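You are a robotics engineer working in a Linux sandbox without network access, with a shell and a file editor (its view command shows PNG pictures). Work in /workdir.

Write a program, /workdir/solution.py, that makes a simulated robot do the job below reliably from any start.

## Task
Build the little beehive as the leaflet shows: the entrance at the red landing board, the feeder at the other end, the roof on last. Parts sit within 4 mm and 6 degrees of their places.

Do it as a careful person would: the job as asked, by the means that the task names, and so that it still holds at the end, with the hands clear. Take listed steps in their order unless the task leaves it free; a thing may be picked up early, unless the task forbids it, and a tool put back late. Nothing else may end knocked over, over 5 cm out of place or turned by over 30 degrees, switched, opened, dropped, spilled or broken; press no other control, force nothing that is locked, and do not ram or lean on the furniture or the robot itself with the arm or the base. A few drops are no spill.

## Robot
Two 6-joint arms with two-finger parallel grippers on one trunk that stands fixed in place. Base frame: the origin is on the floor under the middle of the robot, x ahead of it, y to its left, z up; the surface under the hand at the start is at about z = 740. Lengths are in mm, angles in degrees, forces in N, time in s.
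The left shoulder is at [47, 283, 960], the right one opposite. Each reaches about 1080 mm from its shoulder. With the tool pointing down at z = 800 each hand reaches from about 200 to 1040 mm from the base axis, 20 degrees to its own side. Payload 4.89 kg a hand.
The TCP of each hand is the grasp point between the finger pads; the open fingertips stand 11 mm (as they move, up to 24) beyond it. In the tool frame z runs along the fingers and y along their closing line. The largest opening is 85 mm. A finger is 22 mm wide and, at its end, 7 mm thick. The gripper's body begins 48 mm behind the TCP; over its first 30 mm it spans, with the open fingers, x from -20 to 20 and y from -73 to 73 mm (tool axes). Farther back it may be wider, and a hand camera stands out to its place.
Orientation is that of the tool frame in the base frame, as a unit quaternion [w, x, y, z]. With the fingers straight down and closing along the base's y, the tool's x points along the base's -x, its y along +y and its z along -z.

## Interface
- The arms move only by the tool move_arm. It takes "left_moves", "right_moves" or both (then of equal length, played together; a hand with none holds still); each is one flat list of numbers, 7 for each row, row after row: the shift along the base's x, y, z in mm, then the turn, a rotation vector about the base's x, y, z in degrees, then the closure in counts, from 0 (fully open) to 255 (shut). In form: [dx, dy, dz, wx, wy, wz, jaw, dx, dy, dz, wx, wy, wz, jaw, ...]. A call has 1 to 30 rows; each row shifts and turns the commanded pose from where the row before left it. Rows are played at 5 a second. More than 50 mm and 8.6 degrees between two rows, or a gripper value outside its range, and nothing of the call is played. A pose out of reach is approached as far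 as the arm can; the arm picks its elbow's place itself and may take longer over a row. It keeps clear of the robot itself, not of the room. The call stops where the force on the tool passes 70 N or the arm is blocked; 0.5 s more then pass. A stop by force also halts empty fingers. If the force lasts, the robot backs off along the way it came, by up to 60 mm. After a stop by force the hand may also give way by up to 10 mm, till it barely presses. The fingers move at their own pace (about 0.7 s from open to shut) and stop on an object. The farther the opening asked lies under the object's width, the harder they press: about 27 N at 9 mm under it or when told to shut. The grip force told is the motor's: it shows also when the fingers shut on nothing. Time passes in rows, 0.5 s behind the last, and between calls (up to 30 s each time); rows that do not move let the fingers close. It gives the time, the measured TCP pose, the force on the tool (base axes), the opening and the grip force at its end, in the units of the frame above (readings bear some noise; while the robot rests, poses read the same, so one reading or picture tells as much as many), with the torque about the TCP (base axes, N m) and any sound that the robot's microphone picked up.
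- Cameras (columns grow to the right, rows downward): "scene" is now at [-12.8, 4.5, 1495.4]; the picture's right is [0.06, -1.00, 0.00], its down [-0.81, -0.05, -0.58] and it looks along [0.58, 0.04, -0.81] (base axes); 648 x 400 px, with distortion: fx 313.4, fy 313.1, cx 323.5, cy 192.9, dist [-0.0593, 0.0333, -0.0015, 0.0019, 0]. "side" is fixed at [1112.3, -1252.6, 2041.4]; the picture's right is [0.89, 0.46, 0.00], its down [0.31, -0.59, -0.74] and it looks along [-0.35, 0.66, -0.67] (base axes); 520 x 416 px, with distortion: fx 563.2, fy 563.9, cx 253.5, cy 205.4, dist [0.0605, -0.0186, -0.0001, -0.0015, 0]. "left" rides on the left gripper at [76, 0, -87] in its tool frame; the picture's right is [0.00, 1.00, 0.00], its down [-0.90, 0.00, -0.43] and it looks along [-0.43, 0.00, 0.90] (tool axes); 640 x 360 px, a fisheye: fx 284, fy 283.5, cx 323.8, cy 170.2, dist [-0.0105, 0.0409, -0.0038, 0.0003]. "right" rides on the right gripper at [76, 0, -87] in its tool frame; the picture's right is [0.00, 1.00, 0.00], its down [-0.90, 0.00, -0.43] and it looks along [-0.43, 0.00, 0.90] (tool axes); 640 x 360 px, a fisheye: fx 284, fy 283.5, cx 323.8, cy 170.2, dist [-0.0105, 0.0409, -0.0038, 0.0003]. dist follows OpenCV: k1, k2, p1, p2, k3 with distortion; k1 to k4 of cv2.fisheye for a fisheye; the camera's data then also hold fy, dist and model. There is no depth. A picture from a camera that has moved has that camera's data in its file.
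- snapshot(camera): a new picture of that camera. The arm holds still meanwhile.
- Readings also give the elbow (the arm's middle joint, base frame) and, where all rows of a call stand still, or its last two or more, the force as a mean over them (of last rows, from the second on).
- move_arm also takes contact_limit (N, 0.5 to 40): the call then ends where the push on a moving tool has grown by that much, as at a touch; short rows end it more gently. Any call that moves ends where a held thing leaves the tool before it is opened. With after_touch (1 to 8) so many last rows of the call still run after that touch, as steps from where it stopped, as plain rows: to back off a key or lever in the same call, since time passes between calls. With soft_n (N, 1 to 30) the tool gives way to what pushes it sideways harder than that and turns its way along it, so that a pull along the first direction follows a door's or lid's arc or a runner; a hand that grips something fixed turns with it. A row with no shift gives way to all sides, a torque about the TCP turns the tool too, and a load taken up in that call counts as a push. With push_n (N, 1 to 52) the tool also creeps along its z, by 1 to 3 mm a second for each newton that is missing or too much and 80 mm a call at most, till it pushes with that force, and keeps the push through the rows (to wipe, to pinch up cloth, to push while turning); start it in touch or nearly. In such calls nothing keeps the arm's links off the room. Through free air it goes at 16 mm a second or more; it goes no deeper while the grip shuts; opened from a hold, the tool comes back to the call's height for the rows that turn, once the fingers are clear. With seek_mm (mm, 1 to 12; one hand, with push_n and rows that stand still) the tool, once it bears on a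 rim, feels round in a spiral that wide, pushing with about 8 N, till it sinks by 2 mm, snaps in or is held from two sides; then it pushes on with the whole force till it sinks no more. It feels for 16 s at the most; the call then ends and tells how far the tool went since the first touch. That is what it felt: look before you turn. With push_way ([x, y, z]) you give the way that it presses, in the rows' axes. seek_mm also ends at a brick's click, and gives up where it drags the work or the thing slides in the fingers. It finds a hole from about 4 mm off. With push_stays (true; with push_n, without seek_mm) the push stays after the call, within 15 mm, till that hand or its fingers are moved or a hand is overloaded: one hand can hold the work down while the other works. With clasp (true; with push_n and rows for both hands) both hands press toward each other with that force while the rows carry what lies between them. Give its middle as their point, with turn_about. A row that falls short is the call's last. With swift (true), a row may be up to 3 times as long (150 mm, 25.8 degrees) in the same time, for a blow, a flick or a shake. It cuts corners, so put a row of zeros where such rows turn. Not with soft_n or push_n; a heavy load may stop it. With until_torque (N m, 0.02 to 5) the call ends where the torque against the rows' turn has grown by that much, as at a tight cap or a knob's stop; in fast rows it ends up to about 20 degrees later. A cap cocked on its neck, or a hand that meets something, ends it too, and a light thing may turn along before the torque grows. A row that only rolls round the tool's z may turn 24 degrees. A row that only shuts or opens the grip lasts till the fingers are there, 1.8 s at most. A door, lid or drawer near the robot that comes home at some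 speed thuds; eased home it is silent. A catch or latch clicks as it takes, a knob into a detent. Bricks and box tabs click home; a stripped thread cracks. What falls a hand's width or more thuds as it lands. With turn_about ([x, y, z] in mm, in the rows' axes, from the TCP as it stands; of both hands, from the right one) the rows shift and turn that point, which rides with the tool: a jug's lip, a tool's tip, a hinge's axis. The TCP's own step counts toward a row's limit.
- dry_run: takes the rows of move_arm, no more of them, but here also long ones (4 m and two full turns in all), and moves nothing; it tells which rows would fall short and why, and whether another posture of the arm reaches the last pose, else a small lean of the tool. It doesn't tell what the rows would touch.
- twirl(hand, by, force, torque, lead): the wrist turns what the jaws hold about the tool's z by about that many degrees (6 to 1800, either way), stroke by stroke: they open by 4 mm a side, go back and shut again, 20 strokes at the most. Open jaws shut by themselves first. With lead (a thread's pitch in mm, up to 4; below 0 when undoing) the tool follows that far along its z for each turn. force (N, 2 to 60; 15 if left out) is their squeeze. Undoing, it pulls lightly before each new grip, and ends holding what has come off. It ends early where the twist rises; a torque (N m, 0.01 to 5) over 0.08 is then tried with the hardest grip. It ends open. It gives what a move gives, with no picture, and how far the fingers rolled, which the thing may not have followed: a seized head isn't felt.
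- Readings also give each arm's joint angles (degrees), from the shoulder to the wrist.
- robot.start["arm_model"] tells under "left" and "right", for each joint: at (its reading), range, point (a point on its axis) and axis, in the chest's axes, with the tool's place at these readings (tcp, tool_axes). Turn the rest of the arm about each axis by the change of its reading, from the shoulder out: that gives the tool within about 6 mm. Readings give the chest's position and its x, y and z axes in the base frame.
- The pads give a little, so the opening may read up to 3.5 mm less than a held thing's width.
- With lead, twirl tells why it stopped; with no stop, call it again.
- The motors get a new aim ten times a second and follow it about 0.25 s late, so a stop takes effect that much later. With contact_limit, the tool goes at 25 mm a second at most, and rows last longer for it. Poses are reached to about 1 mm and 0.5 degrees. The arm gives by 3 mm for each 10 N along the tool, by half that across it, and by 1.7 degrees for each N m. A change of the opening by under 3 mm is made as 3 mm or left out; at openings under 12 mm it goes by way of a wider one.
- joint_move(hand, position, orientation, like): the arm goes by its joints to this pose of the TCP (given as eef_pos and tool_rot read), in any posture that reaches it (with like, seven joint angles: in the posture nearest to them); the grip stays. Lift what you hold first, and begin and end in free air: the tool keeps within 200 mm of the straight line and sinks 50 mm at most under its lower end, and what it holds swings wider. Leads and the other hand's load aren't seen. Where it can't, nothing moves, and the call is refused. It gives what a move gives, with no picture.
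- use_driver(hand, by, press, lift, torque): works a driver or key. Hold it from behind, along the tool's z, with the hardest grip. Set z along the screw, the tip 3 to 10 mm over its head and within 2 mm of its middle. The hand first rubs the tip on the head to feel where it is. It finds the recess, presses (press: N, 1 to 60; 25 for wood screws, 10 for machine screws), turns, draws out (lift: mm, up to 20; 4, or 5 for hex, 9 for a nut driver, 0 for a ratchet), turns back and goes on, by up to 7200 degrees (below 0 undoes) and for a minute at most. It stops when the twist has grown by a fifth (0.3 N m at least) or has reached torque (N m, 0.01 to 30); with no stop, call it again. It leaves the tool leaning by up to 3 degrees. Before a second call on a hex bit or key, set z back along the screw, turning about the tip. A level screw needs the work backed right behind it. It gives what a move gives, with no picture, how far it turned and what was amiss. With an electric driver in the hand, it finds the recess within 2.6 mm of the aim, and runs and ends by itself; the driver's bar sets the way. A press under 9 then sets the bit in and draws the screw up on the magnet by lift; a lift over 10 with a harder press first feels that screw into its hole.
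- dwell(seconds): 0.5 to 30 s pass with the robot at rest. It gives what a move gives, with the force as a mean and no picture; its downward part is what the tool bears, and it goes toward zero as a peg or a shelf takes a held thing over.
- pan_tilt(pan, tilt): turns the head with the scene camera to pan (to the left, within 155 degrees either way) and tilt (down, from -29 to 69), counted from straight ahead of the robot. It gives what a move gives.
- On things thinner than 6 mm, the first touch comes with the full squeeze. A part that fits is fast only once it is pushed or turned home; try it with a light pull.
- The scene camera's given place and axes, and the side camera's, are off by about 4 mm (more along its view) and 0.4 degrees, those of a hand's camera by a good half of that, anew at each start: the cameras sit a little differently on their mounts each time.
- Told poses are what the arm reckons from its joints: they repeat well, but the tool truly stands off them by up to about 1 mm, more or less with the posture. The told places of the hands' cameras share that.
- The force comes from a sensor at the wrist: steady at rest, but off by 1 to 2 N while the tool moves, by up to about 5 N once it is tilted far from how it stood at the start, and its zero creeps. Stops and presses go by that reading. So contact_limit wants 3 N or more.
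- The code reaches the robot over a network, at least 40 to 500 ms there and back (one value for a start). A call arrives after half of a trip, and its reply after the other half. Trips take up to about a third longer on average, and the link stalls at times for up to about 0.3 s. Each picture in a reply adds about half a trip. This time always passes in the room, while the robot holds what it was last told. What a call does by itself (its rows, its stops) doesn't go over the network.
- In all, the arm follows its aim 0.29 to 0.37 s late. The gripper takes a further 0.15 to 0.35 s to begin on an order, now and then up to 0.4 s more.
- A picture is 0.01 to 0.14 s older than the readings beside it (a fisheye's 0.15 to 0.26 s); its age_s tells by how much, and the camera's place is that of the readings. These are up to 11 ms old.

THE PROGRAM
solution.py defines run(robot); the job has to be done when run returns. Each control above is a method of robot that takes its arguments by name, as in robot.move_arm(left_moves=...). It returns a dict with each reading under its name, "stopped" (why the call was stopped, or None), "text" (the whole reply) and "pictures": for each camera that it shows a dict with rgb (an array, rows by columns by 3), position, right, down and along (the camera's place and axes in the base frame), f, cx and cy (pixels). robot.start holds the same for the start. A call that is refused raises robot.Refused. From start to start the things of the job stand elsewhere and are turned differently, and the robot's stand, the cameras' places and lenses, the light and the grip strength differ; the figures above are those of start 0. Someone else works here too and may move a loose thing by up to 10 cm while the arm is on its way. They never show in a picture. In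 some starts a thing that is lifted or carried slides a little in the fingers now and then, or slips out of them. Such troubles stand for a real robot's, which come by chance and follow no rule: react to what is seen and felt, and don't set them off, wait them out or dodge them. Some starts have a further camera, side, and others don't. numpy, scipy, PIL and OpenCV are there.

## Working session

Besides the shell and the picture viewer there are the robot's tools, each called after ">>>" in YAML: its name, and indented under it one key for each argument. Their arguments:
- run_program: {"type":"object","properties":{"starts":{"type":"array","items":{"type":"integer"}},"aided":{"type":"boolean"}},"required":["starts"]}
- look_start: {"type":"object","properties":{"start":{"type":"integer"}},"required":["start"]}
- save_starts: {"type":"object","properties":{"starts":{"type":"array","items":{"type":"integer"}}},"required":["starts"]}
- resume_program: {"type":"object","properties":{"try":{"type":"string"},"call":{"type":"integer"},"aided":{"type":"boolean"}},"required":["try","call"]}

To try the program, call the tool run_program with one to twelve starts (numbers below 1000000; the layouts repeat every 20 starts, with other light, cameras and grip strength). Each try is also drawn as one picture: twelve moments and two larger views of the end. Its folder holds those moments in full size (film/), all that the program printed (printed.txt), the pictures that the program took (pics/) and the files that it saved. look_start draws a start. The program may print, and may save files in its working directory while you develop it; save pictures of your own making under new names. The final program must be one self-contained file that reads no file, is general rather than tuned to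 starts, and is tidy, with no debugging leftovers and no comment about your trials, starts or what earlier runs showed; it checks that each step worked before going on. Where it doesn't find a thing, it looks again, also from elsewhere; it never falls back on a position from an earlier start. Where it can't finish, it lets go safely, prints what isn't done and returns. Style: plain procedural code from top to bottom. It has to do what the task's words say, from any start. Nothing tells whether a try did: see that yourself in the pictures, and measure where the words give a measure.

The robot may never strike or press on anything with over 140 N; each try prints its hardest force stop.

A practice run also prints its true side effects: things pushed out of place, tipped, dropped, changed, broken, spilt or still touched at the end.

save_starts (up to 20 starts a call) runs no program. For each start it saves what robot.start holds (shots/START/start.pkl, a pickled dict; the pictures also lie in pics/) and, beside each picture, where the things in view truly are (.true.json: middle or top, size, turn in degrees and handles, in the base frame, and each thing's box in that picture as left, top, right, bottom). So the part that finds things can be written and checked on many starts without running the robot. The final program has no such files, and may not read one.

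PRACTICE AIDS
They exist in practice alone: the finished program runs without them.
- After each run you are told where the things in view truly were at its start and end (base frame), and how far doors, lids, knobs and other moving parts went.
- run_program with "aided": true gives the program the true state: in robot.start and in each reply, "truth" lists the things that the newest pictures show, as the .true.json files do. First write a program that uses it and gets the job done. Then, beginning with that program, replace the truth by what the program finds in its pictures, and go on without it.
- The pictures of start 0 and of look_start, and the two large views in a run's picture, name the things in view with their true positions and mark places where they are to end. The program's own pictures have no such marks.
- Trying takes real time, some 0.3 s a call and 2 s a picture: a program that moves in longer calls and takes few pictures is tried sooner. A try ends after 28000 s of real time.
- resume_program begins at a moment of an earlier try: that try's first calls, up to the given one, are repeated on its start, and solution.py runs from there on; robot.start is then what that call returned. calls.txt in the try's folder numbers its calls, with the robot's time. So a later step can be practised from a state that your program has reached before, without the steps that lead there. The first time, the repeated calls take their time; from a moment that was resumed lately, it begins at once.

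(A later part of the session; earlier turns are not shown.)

```bash
cd /workdir; mkdir -p dev; cat > dev/base0.py <<'EOF'
import pickle, time
import numpy as np, cv2
from scipy.spatial.transform import Rotation as Rot

DOWN = np.diag([-1.0, 1.0, -1.0])
S = {}
def rz(a): return Rot.from_euler('z', a, degrees=True).as_matrix()
def ry(a): return Rot.from_euler('y', a, degrees=True).as_matrix()
def rx(a): return Rot.from_euler('x', a, degrees=True).as_matrix()
def pose(h):
    r = S['last']; q = r[h+'_tool_rot']
    return np.array(r[h+'_eef_pos'], float), Rot.from_quat([q[1], q[2], q[3], q[0]]).as_matrix()
def goto(h, p, R=None, jaw=None, step=45, **kw):
    p0, R0 = pose(h)
    if R is None: R = R0
    if jaw is None: jaw = S['jaw'][h]
    S['jaw'][h] = jaw
    d = np.array(p, float) - p0
    w = Rot.from_matrix(R @ R0.T).as_rotvec(degrees=True)
    n = max(1, int(np.ceil(max(np.linalg.norm(d)/step, np.linalg.norm(w)/8))))
    left = n
    while left:
        k = min(left, 30)
        rows = [float(v) for v in list(d/n)+list(w/n)+[jaw]]*k
        r = S['robot'].move_arm(**{h+'_moves': rows}, **kw)
        S['last'] = r
        left -= k
        if r['stopped']:
            print('stopped', r['stopped']); break
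    return r
def snap(cam, name):
    r = S['robot'].snapshot(camera=cam)
    pic = r['pictures'][cam]
    pickle.dump(dict(pic=pic, state={k: v for k, v in S['last'].items() if k != 'pictures'}), open(name+'.pkl', 'wb'))
    return pic
def init(robot):
    S['robot'] = robot; S['last'] = robot.start; S['jaw'] = {'left': 0, 'right': 0}
EOF
cat dev/base0.py > solution.py; cat >> solution.py <<'EOF'
def run(robot):
    init(robot)
    print([t['name'] for t in robot.start.get('truth', [])] if isinstance(robot.start.get('truth'), list) else robot.start.get('truth'))
    r = goto('right', [560, -400, 1050], DOWN)
    print(r['text']); print(list(r), list(r['pictures']))
    for i, (p, t) in enumerate([([690, 0, 960], 35), ([720, 70, 960], 35), ([720, -70, 960], 35), ([700, 70, 880], 35), ([700, -70, 880], 35)]):
        r = goto('left', p, ry(-t) @ DOWN)
        print(r['text'])
        snap('left', f'leaf{i}')
    goto('left', [500, 0, 1000], DOWN)
    for i, p in enumerate([[520, 0, 950], [370, 100, 920], [370, -20, 920], [370, -110, 900], [400, 320, 920], [560, 250, 920], [600, 330, 920], [660, 104, 900]]):
        r = goto('left', p, DOWN)
        snap('left', f'l{i}')
        print(r['left_eef_pos'], r['left_joint angles'], r['clock'])
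        if 'truth' in r: print([t['name'] for t in r['truth']] if isinstance(r['truth'], list) else r['truth'])
    goto('left', [560, 400, 1050], DOWN)
    for i, p in enumerate([[600, -300, 920], [400, -350, 900], [350, -170, 860]]):
        r = goto('right', p, DOWN)
        snap('right', f'r{i}')
        print(r['right_eef_pos'], r['right_joint angles'], r['clock'])
        if 'truth' in r: print([t for t in r['truth']] if isinstance(r['truth'], list) else r['truth'])
EOF
```

```text
(no output)
```

>>> run_program:
  starts: [0]
  aided: true

```text
start 0: the program ran to its end; ended at 34 s after 35 calls; force stops 0; side effects: none; picture: runs/002_start0/film.png
truly, at the start (base frame, mm): grooved post middle [370.0, 130.0, 810.0], turned -90.0 degrees; grooved post middle [370.0, 72.0, 810.0], turned -90.0 degrees; grooved post middle [370.0, 14.0, 810.0], turned -90.0 degrees; grooved post middle [370.0, -44.0, 810.0], turned -90.0 degrees; notched side wall middle [652.0, 318.0, 803.0], turned -90.0 degrees; notched side wall middle [610.0, 318.0, 803.0], turned -90.0 degrees; plain end wall middle [568.0, 388.0, 803.0], turned -90.0 degrees; entrance wall middle [563.0, 248.0, 803.0], turned -90.0 degrees; entrance slide middle [662.0, 104.0, 747.0], turned -134.0 degrees; syrup feeder middle [602.0, -225.0, 799.0], turned -90.0 degrees; comb frame middle [602.0, -261.0, 800.0], turned -90.0 degrees; comb frame middle [602.0, -297.0, 800.0], turned -90.0 degrees; comb frame middle [602.0, -333.0, 800.0], turned -90.0 degrees; comb frame middle [602.0, -369.0, 800.0], turned -90.0 degrees; comb frame middle [602.0, -405.0, 800.0], turned -90.0 degrees; crown board middle [406.0, -357.0, 752.0], turned -89.0 degrees
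truly, at the end (base frame, mm): grooved post middle [370.0, 130.0, 810.0], turned -90.0 degrees; grooved post middle [370.0, 72.0, 810.0], turned -90.0 degrees; grooved post middle [370.0, 14.0, 810.0], turned -90.0 degrees; grooved post middle [370.0, -44.0, 810.0], turned -90.0 degrees; notched side wall middle [652.0, 318.0, 803.0], turned -90.0 degrees; notched side wall middle [610.0, 318.0, 803.0], turned -90.0 degrees; plain end wall middle [568.0, 388.0, 803.0], turned -90.0 degrees; entrance wall middle [563.0, 248.0, 803.0], turned -90.0 degrees; entrance slide middle [662.0, 104.0, 747.0], turned -134.0 degrees; syrup feeder middle [602.0, -225.0, 799.0], turned -90.0 degrees; comb frame middle [602.0, -261.0, 800.0], turned -90.0 degrees; comb frame middle [602.0, -297.0, 800.0], turned -90.0 degrees; comb frame middle [602.0, -333.0, 800.0], turned -90.0 degrees; comb frame middle [602.0, -369.0, 800.0], turned -90.0 degrees; comb frame middle [602.0, -405.0, 800.0], turned -90.0 degrees; crown board middle [406.0, -357.0, 752.0], turned -89.0 degrees
d', 'centre': [406.0, -357.0, 752.0], 'size': [264.0, 162.0, 24.0], 'yaw': -89.0, 'tilt': 0, 'foot_top_z': [740.0, 764.0]}]
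[349.1, -170.0, 860.2] [20.5, -1.9, 0.0, 138.0, 136.3, 90.2, 20.6] 33.8
[{'name': 'grooved post', 'centre': [370.0, 130.0, 810.0], 'size': [28.0, 28.0, 135.0], 'yaw': -90.0, 'tilt': 0, 'foot_top_z': [742.0, 877.0]}, {'name': 'grooved post', 'centre': [370.0, 72.0, 810.0], 'size': [28.0, 28.0, 135.0], 'yaw': -90.0, 'tilt': 0, 'foot_top_z': [742.0, 877.0]}, {'name': 'grooved post', 'centre': [370.0, 14.0, 810.0], 'size': [28.0, 28.0, 135.0], 'yaw': -90.0, 'tilt': 0, 'foot_top_z': [742.0, 877.0]}, {'name': 'grooved post', 'centre': [370.0, -44.0, 810.0], 'size': [28.0, 28.0, 135.0], 'yaw': -90.0, 'tilt': 0, 'foot_top_z': [742.0, 877.0]}, {'name': 'notched side wall', 'centre': [652.0, 318.0, 803.0], 'size': [219.0, 10.0, 110.0], 'yaw': -90.0, 'tilt': 0, 'foot_top_z': [748.0, 858.0]}, {'name': 'notched side wall', 'centre': [610.0, 318.0, 803.0], 'size': [219.0, 10.0, 110.0], 'yaw': -90.0, 'tilt': 0, 'foot_top_z': [748.0, 858.0]}, {'name': 'plain end wall', 'centre': [568.0, 388.0, 803.0], 'size': [117.0, 10.0, 110.0], 'yaw': -90.0, 'tilt': 0, 'foot_top_z': [748.0, 858.0]}, {'name': 'entrance wall', 'centre': [563.0, 248.0, 803.0], 'size': [117.0, 20.0, 110.0], 'yaw': -90.0, 'tilt': 0, 'foot_top_z': [748.0, 858.0]}, {'name': 'entrance slide', 'centre': [662.0, 104.0, 747.0], 'size': [50.0, 22.0, 46.0], 'yaw': -134.0, 'tilt': 56, 'foot_top_z': [726.0, 769.0]}, {'name': 'syrup feeder', 'centre': [602.0, -225.0, 799.0], 'size': [24.0, 144.0, 94.0], 'yaw': -90.0, 'tilt': 0, 'foot_top_z': [752.0, 846.0]}, {'name': 'comb frame', 'centre': [602.0, -261.0, 800.0], 'size': [16.0, 144.0, 92.0], 'yaw': -90.0, 'tilt': 0, 'foot_top_z': [754.0, 846.0]}, {'name': 'comb frame', 'centre': [602.0, -297.0, 800.0], 'size': [16.0, 144.0, 92.0], 'yaw': -90.0, 'tilt': 0, 'foot_top_z': [754.0, 846.0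]}, {'name': 'comb frame', 'centre': [602.0, -333.0, 800.0], 'size': [16.0, 144.0, 92.0], 'yaw': -90.0, 'tilt': 0, 'foot_top_z': [754.0, 846.0]}, {'name': 'comb frame', 'centre': [602.0, -369.0, 800.0], 'size': [16.0, 144.0, 92.0], 'yaw': -90.0, 'tilt': 0, 'foot_top_z': [754.0, 846.0]}, {'name': 'comb frame', 'centre': [602.0, -405.0, 800.0], 'size': [16.0, 144.0, 92.0], 'yaw': -90.0, 'tilt': 0, 'foot_top_z': [754.0, 846.0]}, {'name': 'crown board', 'centre': [406.0, -357.0, 752.0], 'size': [264.0, 162.0, 24.0], 'yaw': -89.0, 'tilt': 0, 'foot_top_z': [740.0, 764.0]}]
```

```bash
cd /workdir; ls . runs/002_start0 runs/002_start0/*/; cut -c1-400 runs/002_start0/printed.txt | head -70; cat runs/002_start0/calls.txt | cut -c1-200 | head
```

```text
.:
dev
pics
runs
shots
solution.py
start0
v

runs/002_start0:
calls.txt
film
film.png
l0.pkl
l1.pkl
l2.pkl
l3.pkl
l4.pkl
l5.pkl
l6.pkl
l7.pkl
leaf0.pkl
leaf1.pkl
leaf2.pkl
leaf3.pkl
leaf4.pkl
pics
printed.txt
r0.pkl
r1.pkl
r2.pkl
solution.py

runs/002_start0/film/:
00_0s.png
01_7s.png
02_7s.png
03_12s.png
04_12s.png
05_18s.png
06_18s.png
07_24s.png
08_24s.png
09_30s.png
10_30s.png
11_34s.png

runs/002_start0/pics/:
000_left.json
000_left.png
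000_right.json
000_right.png
000_scene.json
000_scene.png
000_side.json
000_side.png
003_left.json
003_left.png
005_left.json
005_left.png
008_left.json
008_left.png
010_left.json
010_left.png
012_left.json
012_left.png
016_left.json
016_left.png
018_left.json
018_left.png
020_left.json
020_left.png
023_left.json
023_left.png
025_left.json
025_left.png
027_left.json
027_left.png
030_left.json
030_left.png
032_left.json
032_left.png
036_right.json
036_right.png
038_right.json
038_right.png
040_right.json
040_right.png
['grooved post', 'grooved post', 'grooved post', 'grooved post', 'notched side wall', 'notched side wall', 'plain end wall', 'entrance wall', 'entrance slide', 'syrup feeder', 'comb frame', 'comb frame', 'comb frame', 'comb frame', 'comb frame', 'crown board']
clock: 1.5
left_eef_pos: [631.5, 233.3, 1067.8]
left_tool_rot: [0.0, 0.001, 1.0, 0.0]
left_wrist_force: [0.5, 0.7, -0.1]
left_ft_torque: [-0.1, 0.07, 0.0]
left_grip_width: 85.2
left_grip_force: 0.0
left_joint angles: [5.2, 13.5, 0.0, 85.8, 99.4, 90.0, 5.1]
left_elbow: [157.7, 404.1, 1373.1]
right_eef_pos: [559.7, -400.5, 1049.8]
right_tool_rot: [0.001, 0.0, 1.0, 0.002]
right_wrist_force: [0.6, 0.4, 0.4]
right_ft_torque: [-0.06, 0.1, 0.0]
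right_grip_width: 85.2
right_grip_force: 0.1
right_joint angles: [-13.4, 0.1, 0.0, 103.7, 103.9, 89.8, -13.3]
right_elbow: [62.2, -413.1, 1385.0]
right joints allow a turn about the tool's z of: [180.0, -160.0]
chest position: [-0.2, -0.1, 960.1]
chest axes: [[1.0, -0.0001, 0.0001], [0.0001, 1.0, 0.0001], [-0.0001, -0.0001, 1.0]]
head pan, tilt: [3.5, 54.4]
['stopped', 'text', 'clock', 'left_eef_pos', 'left_tool_rot', 'left_wrist_force', 'left_ft_torque', 'left_grip_width', 'left_grip_force', 'left_joint angles', 'left_elbow', 'right_eef_pos', 'right_tool_rot', 'right_wrist_force', 'right_ft_torque', 'right_grip_width', 'right_grip_force', 'right_joint angles', 'right_elbow', "right joints allow a turn about the tool's z of", 'chest position', 'chest
clock: 3.4
left_eef_pos: [689.6, 0.6, 960.3]
left_tool_rot: [0.3, -0.002, 0.954, 0.0]
left_wrist_force: [0.4, 0.7, 0.7]
left_ft_torque: [-0.11, 0.09, -0.04]
left_grip_width: 85.2
left_grip_force: 0.2
left_joint angles: [28.6, 31.2, 0.0, 92.4, 155.1, 106.0, 24.3]
left_elbow: [249.9, 309.0, 1323.0]
right_eef_pos: [560.0, -399.7, 1050.1]
right_tool_rot: [0.0, 0.0, 1.0, 0.0]
right_wrist_force: [0.5, 0.1, 0.2]
right_ft_torque: [-0.02, 0.07, 0.0]
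right_grip_width: 85.2
right_grip_force: 0.0
right_joint angles: [-13.2, 0.2, 0.0, 103.5, 103.7, 90.0, -13.2]
right_elbow: [63.1, -414.0, 1385.0]
left joints allow a turn about the tool's z of: [200.0, -150.0]
chest position: [-0.2, -0.0, 960.1]
chest axes: [[1.0, -0.0001, 0.0001], [0.0001, 1.0, 0.0], [-0.0001, 0.0, 1.0]]
head pan, tilt: [3.5, 54.4]
clock: 4.7
left_eef_pos: [720.8, 70.1, 960.1]
left_tool_rot: [0.301, 0.002, 0.954, -0.003]
left_wrist_force: [0.4, 0.0, 1.0]
left_ft_torque: [-0.03, 0.11, 0.02]
left_grip_width: 85.2
left_grip_force: 0.0
left_joint angles: [21.4, 29.5, 0.0, 95.8, 158.5, 101.7, 17.6]
left_elbow: [252.1, 336.9, 1330.0]
right_eef_pos: [560.1, -399.6, 1050.1]
right_tool_rot: [0.0, 0.0, 1.0, 0.0]
right_wrist_force: [0.2, 0.4, 0.1]
right_ft_torque: [-0.06, 0.03, 0.01]
right_grip_width: 85.2
right_grip_force: 0.0
right_joint angles: [-13.2, 0.2, 0.0, 103.5, 103.7, 90.0, -13.2]
right_elbow: [63.1, -414.0, 1385.0]
left joints allow a turn about the tool's z of: [190.0, -150.0]
chest position: [-0.1, -0.0, 960.1]
chest axes: [[1.0, 0.0, 0.0], [0.0, 1.0, 0.0], [0.0, 0.0, 1.0]]
head pan, tilt: [3.5, 54.4]
clock: 6.6
left_eef_pos: [719.8, -70.8, 959.4]
left_tool_rot: [0.302, 0.001, 0.953, 0.003]
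left_wrist_force: [0.6, 0.2, 1.0]
left_ft_torque: [-0.06, 0.15, 0.01]
1 1.5 s move_arm
2 3.4 s move_arm
3 3.5 s snapshot
4 4.7 s move_arm
5 4.8 s snapshot
6 6.6 s move_arm
7 6.7 s snapshot
8 8.2 s move_arm
9 8.3 s snapshot
10 9.9 s move_arm
```

View /workdir/runs/002_start0/film.png

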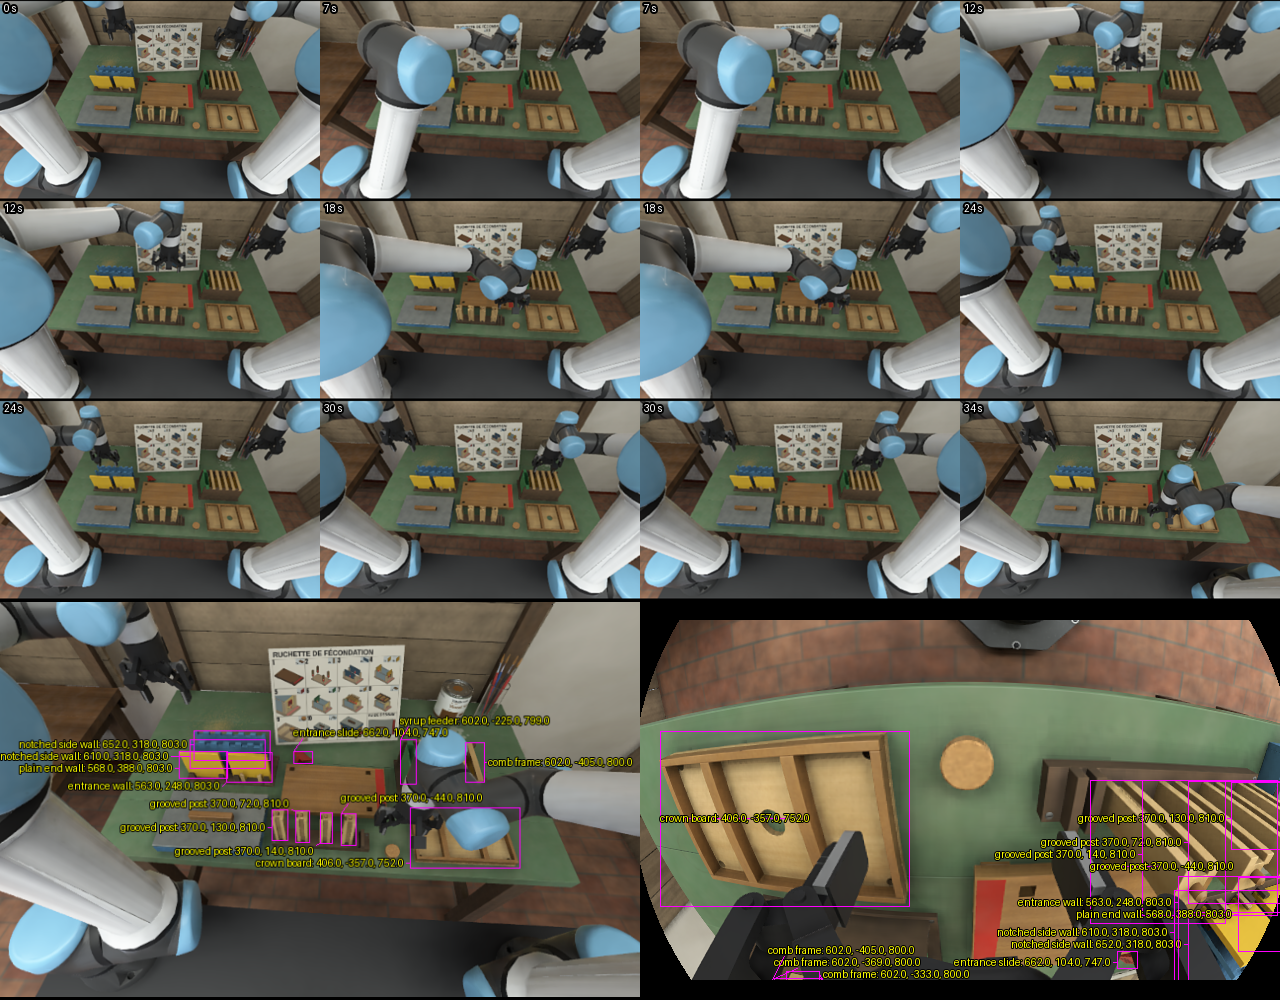

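```bash
cd /workdir; cat > dev/mont.py <<'EOF'
import sys,pickle,cv2,numpy as np
def load(f):
    if f.endswith('.pkl'):
        d=pickle.load(open(f,'rb')); return d['pic']['rgb'][:,:,::-1].copy()
    return cv2.imread(f)
out=sys.argv[1]; sc=float(sys.argv[2]); cols=int(sys.argv[3]); flip=sys.argv[4]=='f'
ims=[]
for f in sys.argv[5:]:
    im=load(f)
    if flip: im=im[::-1,::-1].copy()
    im=cv2.resize(im,None,fx=sc,fy=sc,interpolation=cv2.INTER_CUBIC if sc>1 else cv2.INTER_AREA)
    cv2.putText(im,f.split('/')[-1][:-4],(5,18),0,0.6,(0,255,255),1)
    ims.append(im)
H=max(i.shape[0] for i in ims);W=max(i.shape[1] for i in ims)
ims=[cv2.copyMakeBorder(i,0,H-i.shape[0],0,W-i.shape[1],0) for i in ims]
while len(ims)%cols: ims.append(np.zeros_like(ims[0]))
cv2.imwrite(out,np.vstack([np.hstack(ims[i:i+cols]) for i in range(0,len(ims),cols)]))
EOF
python3 dev/mont.py v/a.png 1.5 2 f runs/002_start0/leaf{1,2,3,4}.pkl
```

```text
(no output)
```

View /workdir/v/a.png

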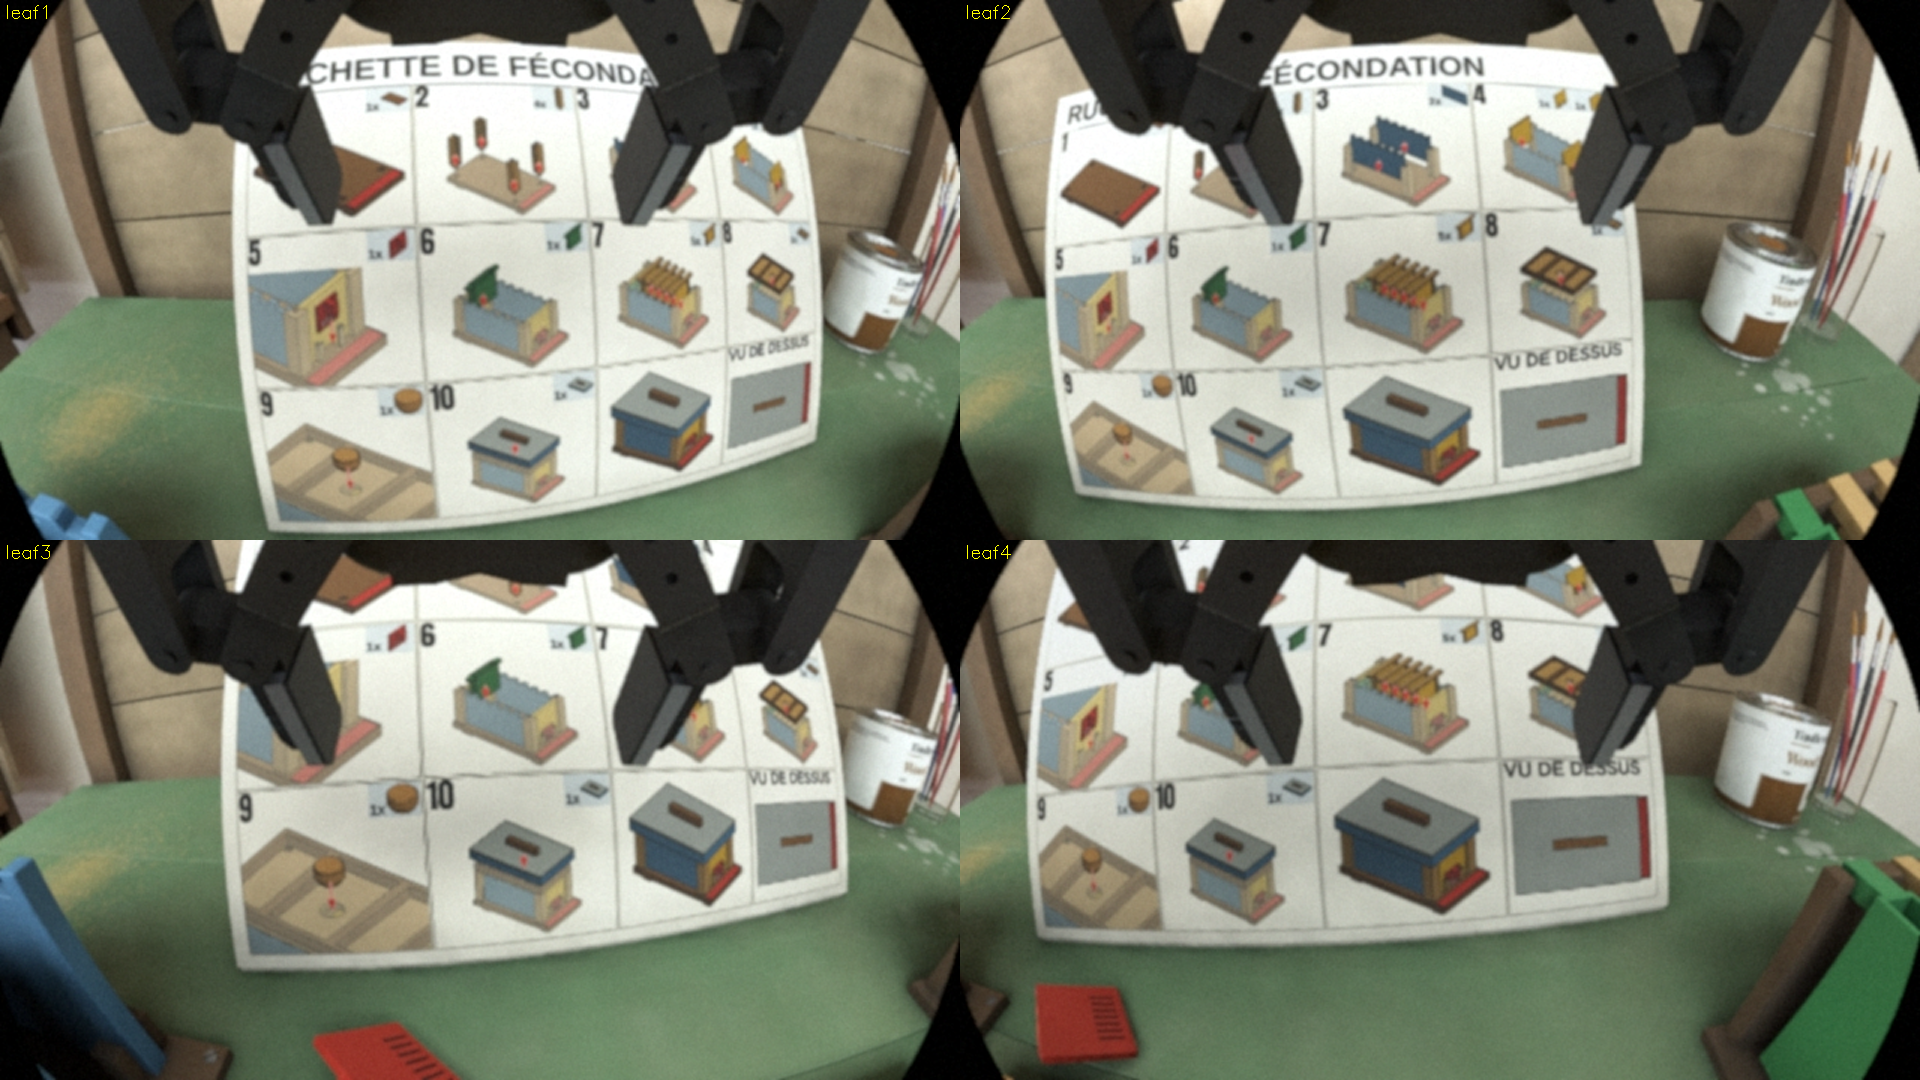

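```bash
cd /workdir; python3 dev/mont.py v/a.png 1.5 2 f runs/002_start0/l{0,1,2,3}.pkl;  python3 dev/mont.py v/b.png 1.5 2 f runs/002_start0/l{4,5,6,7}.pkl; python3 dev/mont.py v/c.png 1.5 2 f runs/002_start0/r{0,1,2}.pkl
```

```text
(no output)
```

View /workdir/v/a.png

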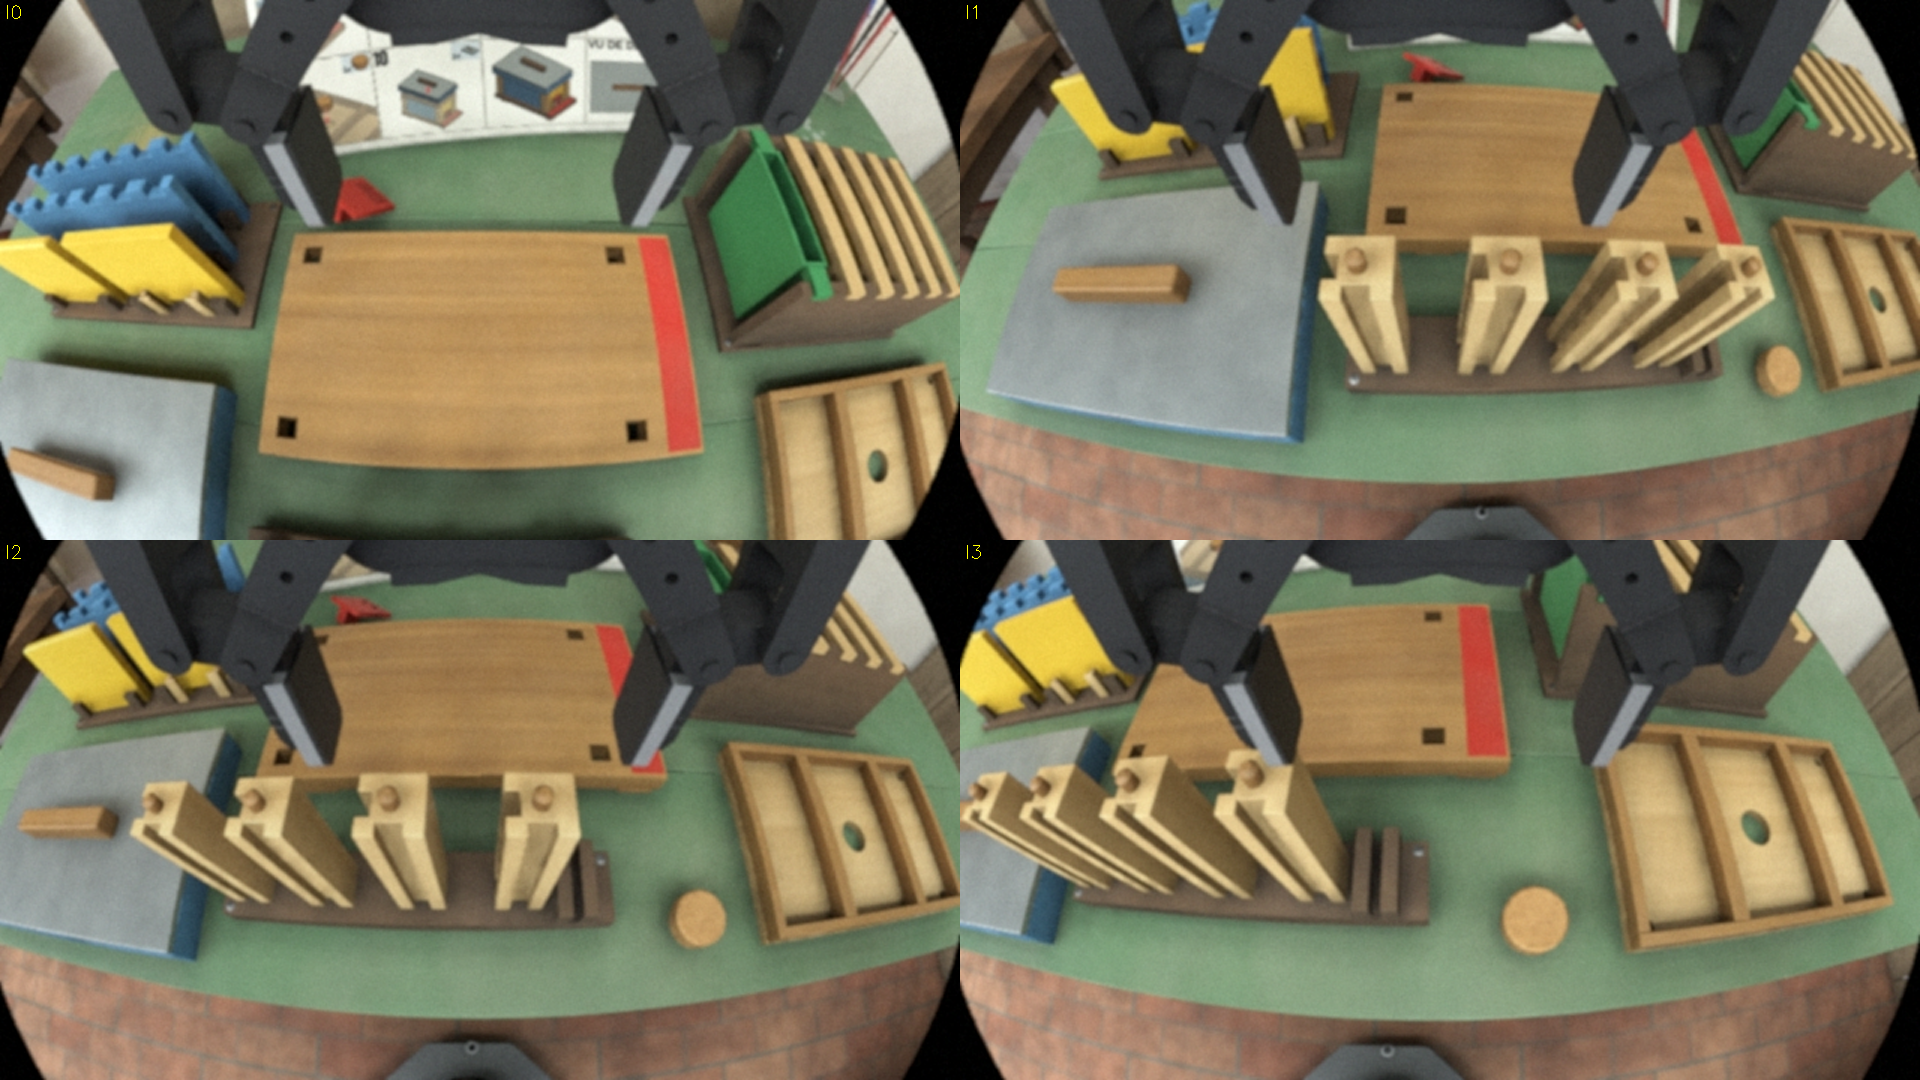

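View /workdir/v/b.png

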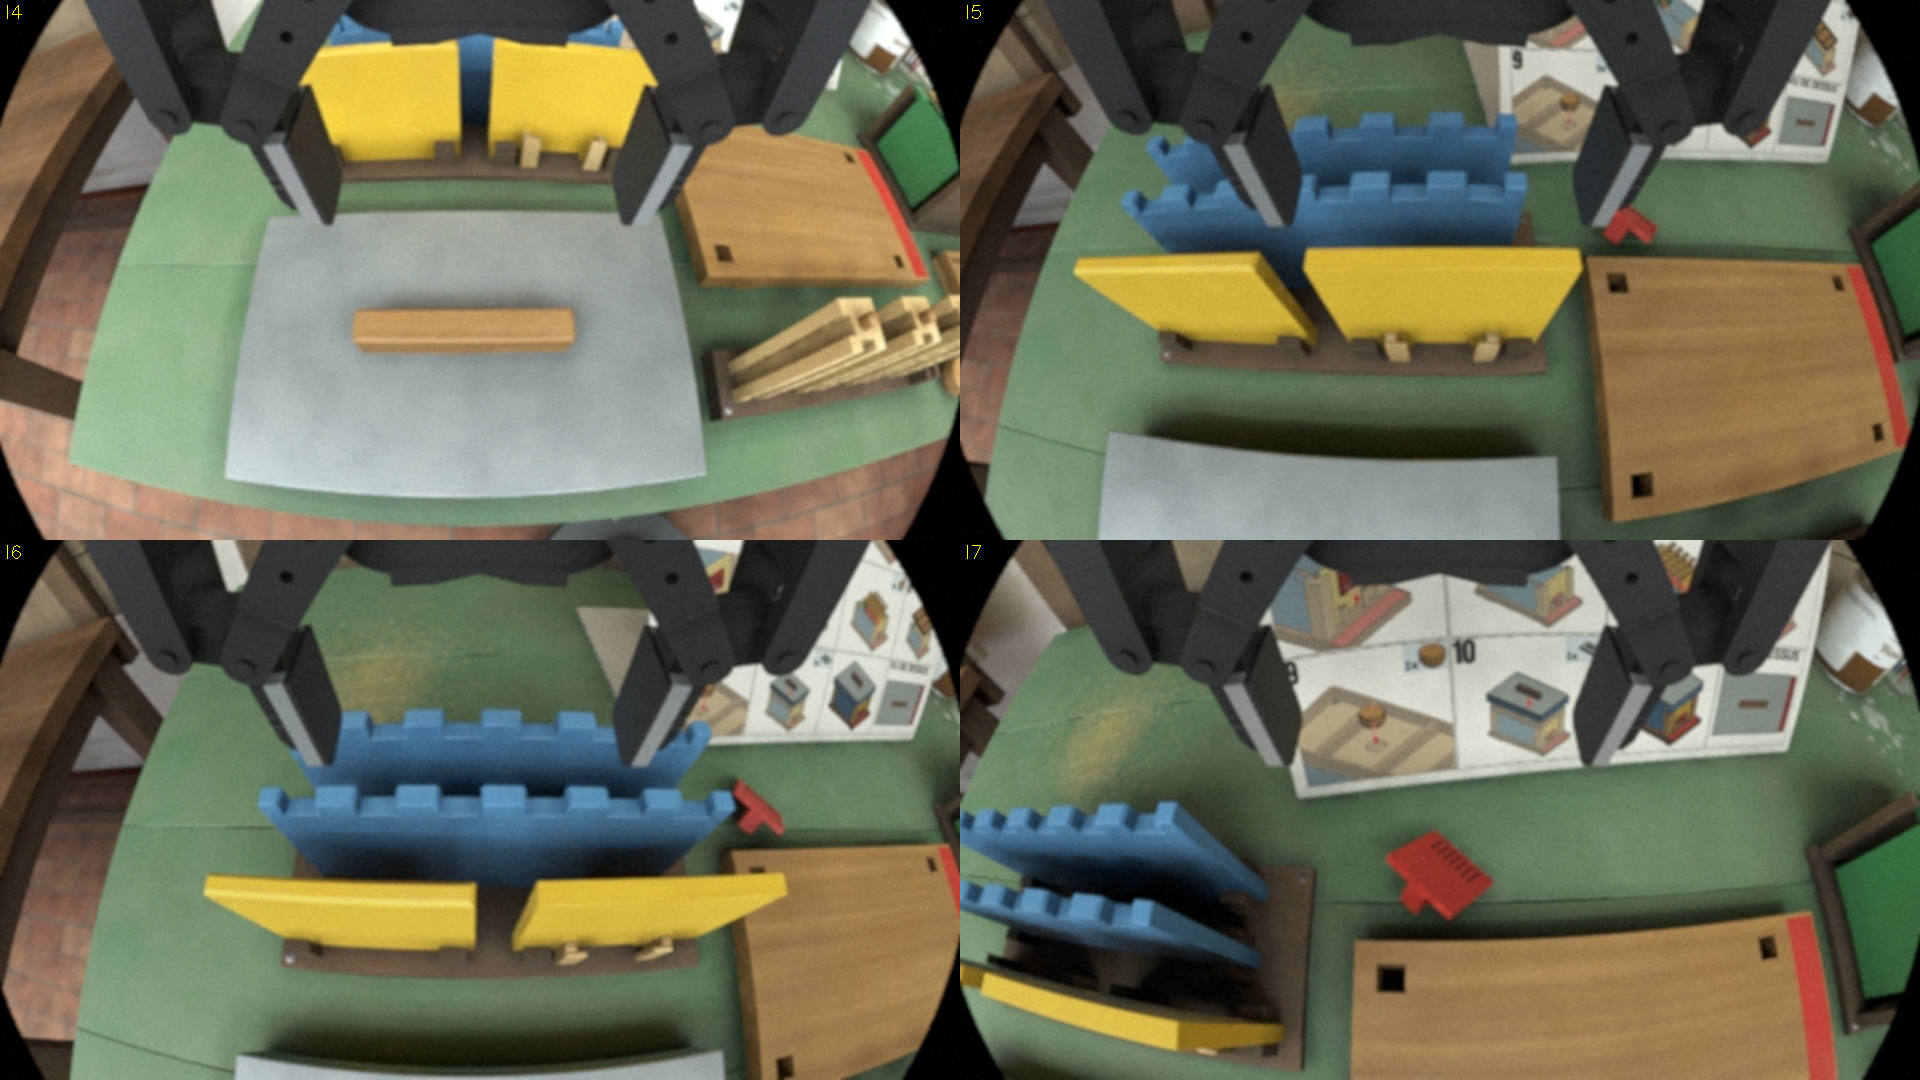

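View /workdir/v/c.png

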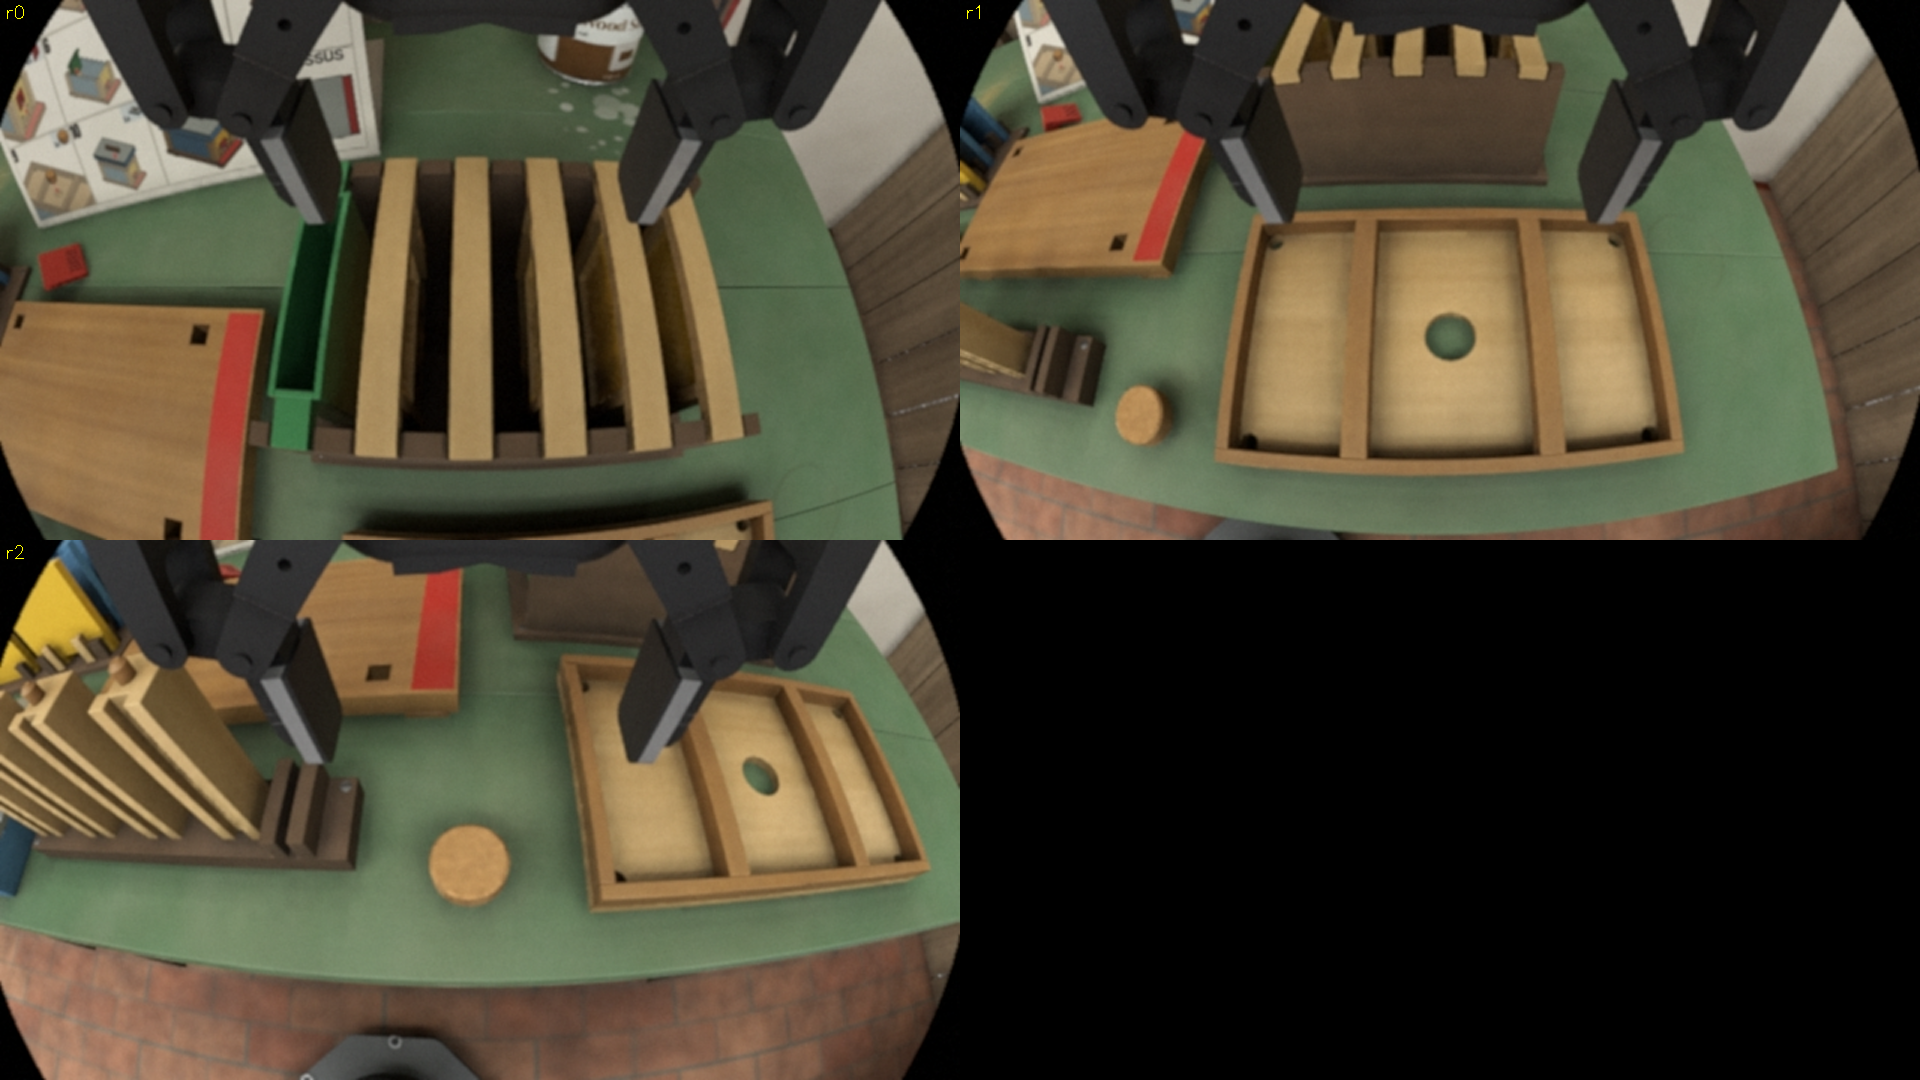

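```bash
cd /workdir; cat > dev/cam0.py <<'EOF'
import pickle, numpy as np, cv2
from scipy.spatial.transform import Rotation as Rot
class Cam:
    def __init__(s, pic):
        s.rgb = pic['rgb']; s.p = np.array(pic['position'], float)
        R = np.array([pic['right'], pic['down'], pic['along']], float).T
        u, _, vt = np.linalg.svd(R); s.R = u @ vt
        s.f = np.array([pic['f'], pic.get('fy', pic['f'])]); s.c = np.array([pic['cx'], pic['cy']])
        s.k = np.array(pic['dist']); s.fish = pic['model'] == 'fisheye'
    def proj(s, P):
        q = (np.asarray(P, float) - s.p) @ s.R
        if s.fish:
            r = np.hypot(q[..., 0], q[..., 1]) + 1e-9
            t = np.arctan2(r, q[..., 2]); t2 = t*t; k = s.k
            d = t*(1+t2*(k[0]+t2*(k[1]+t2*(k[2]+t2*k[3]))))
            return q[..., :2]*(d/r)[..., None]*s.f + s.c
        x, y = q[..., 0]/q[..., 2], q[..., 1]/q[..., 2]; r2 = x*x+y*y; k = s.k
        a = 1+r2*(k[0]+r2*(k[1]+r2*k[4]))
        return np.stack([x*a+2*k[2]*x*y+k[3]*(r2+2*x*x), y*a+k[2]*(r2+2*y*y)+2*k[3]*x*y], -1)*s.f+s.c
    def ray(s, uv):
        m = (np.asarray(uv, float)-s.c)/s.f; d = np.linalg.norm(m, axis=-1)+1e-9; t = d.copy(); k = s.k
        for _ in range(10):
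            t2 = t*t; t = d/(1+t2*(k[0]+t2*(k[1]+t2*(k[2]+t2*k[3]))))
        return np.concatenate([m*(np.sin(t)/d)[..., None], np.cos(t)[..., None]], -1) @ s.R.T
def load(f): return Cam(pickle.load(open(f, 'rb'))['pic'])
def plane(c, o, a, b, ra, rb, sc=4, grid=10):
    """picture of the plane o + s*a + t*b; s to the right, t upward"""
    s = np.arange(ra[0], ra[1], np.sign(ra[1]-ra[0])/sc); t = np.arange(rb[1], rb[0], -1/sc)
    P = np.array(o, float)+s[None, :, None]*np.array(a, float)+t[:, None, None]*np.array(b, float)
    uv = c.proj(P).astype(np.float32)
    im = cv2.remap(c.rgb[:, :, ::-1], uv[..., 0], uv[..., 1], cv2.INTER_CUBIC)
    if grid:
        ov = im.copy()
        for v in np.arange(np.ceil(min(ra)/grid)*grid, max(ra), grid):
            x = int(round(abs(v-ra[0])*sc)); cv2.line(ov, (x, 0), (x, im.shape[0]), (255, 255, 0), 1)
        for v in np.arange(np.ceil(rb[0]/grid)*grid, rb[1], grid):
            y = int(round((rb[1]-v)*sc)); cv2.line(ov, (0, y), (im.shape[1], y), (255, 255, 0), 1)
        im = cv2.addWeighted(im, .75, ov, .25, 0)
        lab = grid*max(1, int(np.ceil(36/(grid*sc))))
        for v in np.arange(np.ceil(min(ra)/lab)*lab, max(ra), lab):
            cv2.putText(im, '%d' % v, (int(abs(v-ra[0])*sc)-8, 10), 0, .35, (0, 255, 255), 1)
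        for v in np.arange(np.ceil(rb[0]/lab)*lab, rb[1], lab):
            cv2.putText(im, '%d' % v, (0, int((rb[1]-v)*sc)+4), 0, .35, (0, 255, 255), 1)
    return im
def top(c, z, xr, yr, sc=4, grid=10): return plane(c, [0, 0, z], [0, 1, 0], [1, 0, 0], (yr[1], yr[0]), xr, sc, grid)
def grid(ims, cols):
    H = max(i.shape[0] for i in ims); W = max(i.shape[1] for i in ims)
    ims = [cv2.copyMakeBorder(i, 0, H-i.shape[0]+2, 0, W-i.shape[1]+2, 0) for i in ims]
    while len(ims) % cols: ims.append(np.zeros_like(ims[0]))
    return np.vstack([np.hstack(ims[i:i+cols]) for i in range(0, len(ims), cols)])
EOF
cat dev/base0.py > solution.py; cat >> solution.py <<'EOF'
def aim(h, target, dist, yaw, tilt, name, jaw=0, pitch=0):
    """camera looks at target from dist"""
    R = rz(yaw) @ ry(-tilt) @ DOWN
    al = R @ Rot.from_euler('y', -pitch, degrees=True).apply([-0.43, 0, 0.903])
    p = np.array(target) - al*dist - R @ np.array([76, 0, -87])
    r = goto(h, p, R, jaw)
    r = S['robot'].dwell(seconds=0.5); S['last'] = r
    print(name, p.round(), r[h+'_eef_pos'], r[h+'_joint angles'])
    snap(h, name)
def run(robot):
    init(robot)
    goto('right', [560, -450, 1050], DOWN)
    goto('left', [520, 0, 1000], DOWN)
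    for i, yaw in enumerate([0, 90, 0, -90, -150]):
        aim('left', [525, -10, 760], 300, yaw, 0, f'floor{i}', pitch=15)
    goto('left', [520, 0, 1000], DOWN)
    aim('left', [450, -125, 760], 200, 0, 0, 'floor5', pitch=15)
    goto('left', [520, 0, 1000], DOWN)
    aim('left', [370, 43, 870], 140, 0, 0, 'post0', pitch=20)
    aim('left', [370, 43, 870], 140, -90, 0, 'post1', pitch=20)
    goto('left', [520, 0, 1000], DOWN)
    aim('left', [662, 104, 750], 150, 0, 0, 'slide0', pitch=15)
    goto('left', [662, 104, 920], DOWN)
    aim('left', [662, 104, 750], 220, -44, 0, 'slide1', pitch=15)
    goto('left', [600, 200, 1000], DOWN)
    aim('left', [563, 248, 770], 170, 0, 45, 'ent0', pitch=5)
    goto('left', [500, 248, 950], DOWN)
    aim('left', [563, 248, 800], 170, 0, 0, 'ent1', pitch=20)
    goto('left', [560, 400, 1050], DOWN)
    goto('right', [400, -200, 1000], DOWN)
    aim('right', [370, -86, 760], 230, 0, 0, 'hold0', pitch=15)
    aim('right', [370, -86, 760], 230, 90, 20, 'hold1', pitch=15)
    aim('right', [335, -170, 750], 160, 90, 30, 'cork0', pitch=5)
    goto('right', [400, -250, 1000], DOWN)
    aim('right', [406, -357, 750], 220, 0, 0, 'crown0', pitch=15)
    aim('right', [406, -357, 750], 260, 90, 0, 'crown1', pitch=15)
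    goto('right', [500, -300, 1000], DOWN)
    aim('right', [602, -280, 840], 200, 0, 0, 'rack0', pitch=15)
    aim('right', [602, -280, 840], 200, -90, 0, 'rack1', pitch=15)
    goto('right', [560, -300, 1050], DOWN)
EOF
```

```text
(no output)
```

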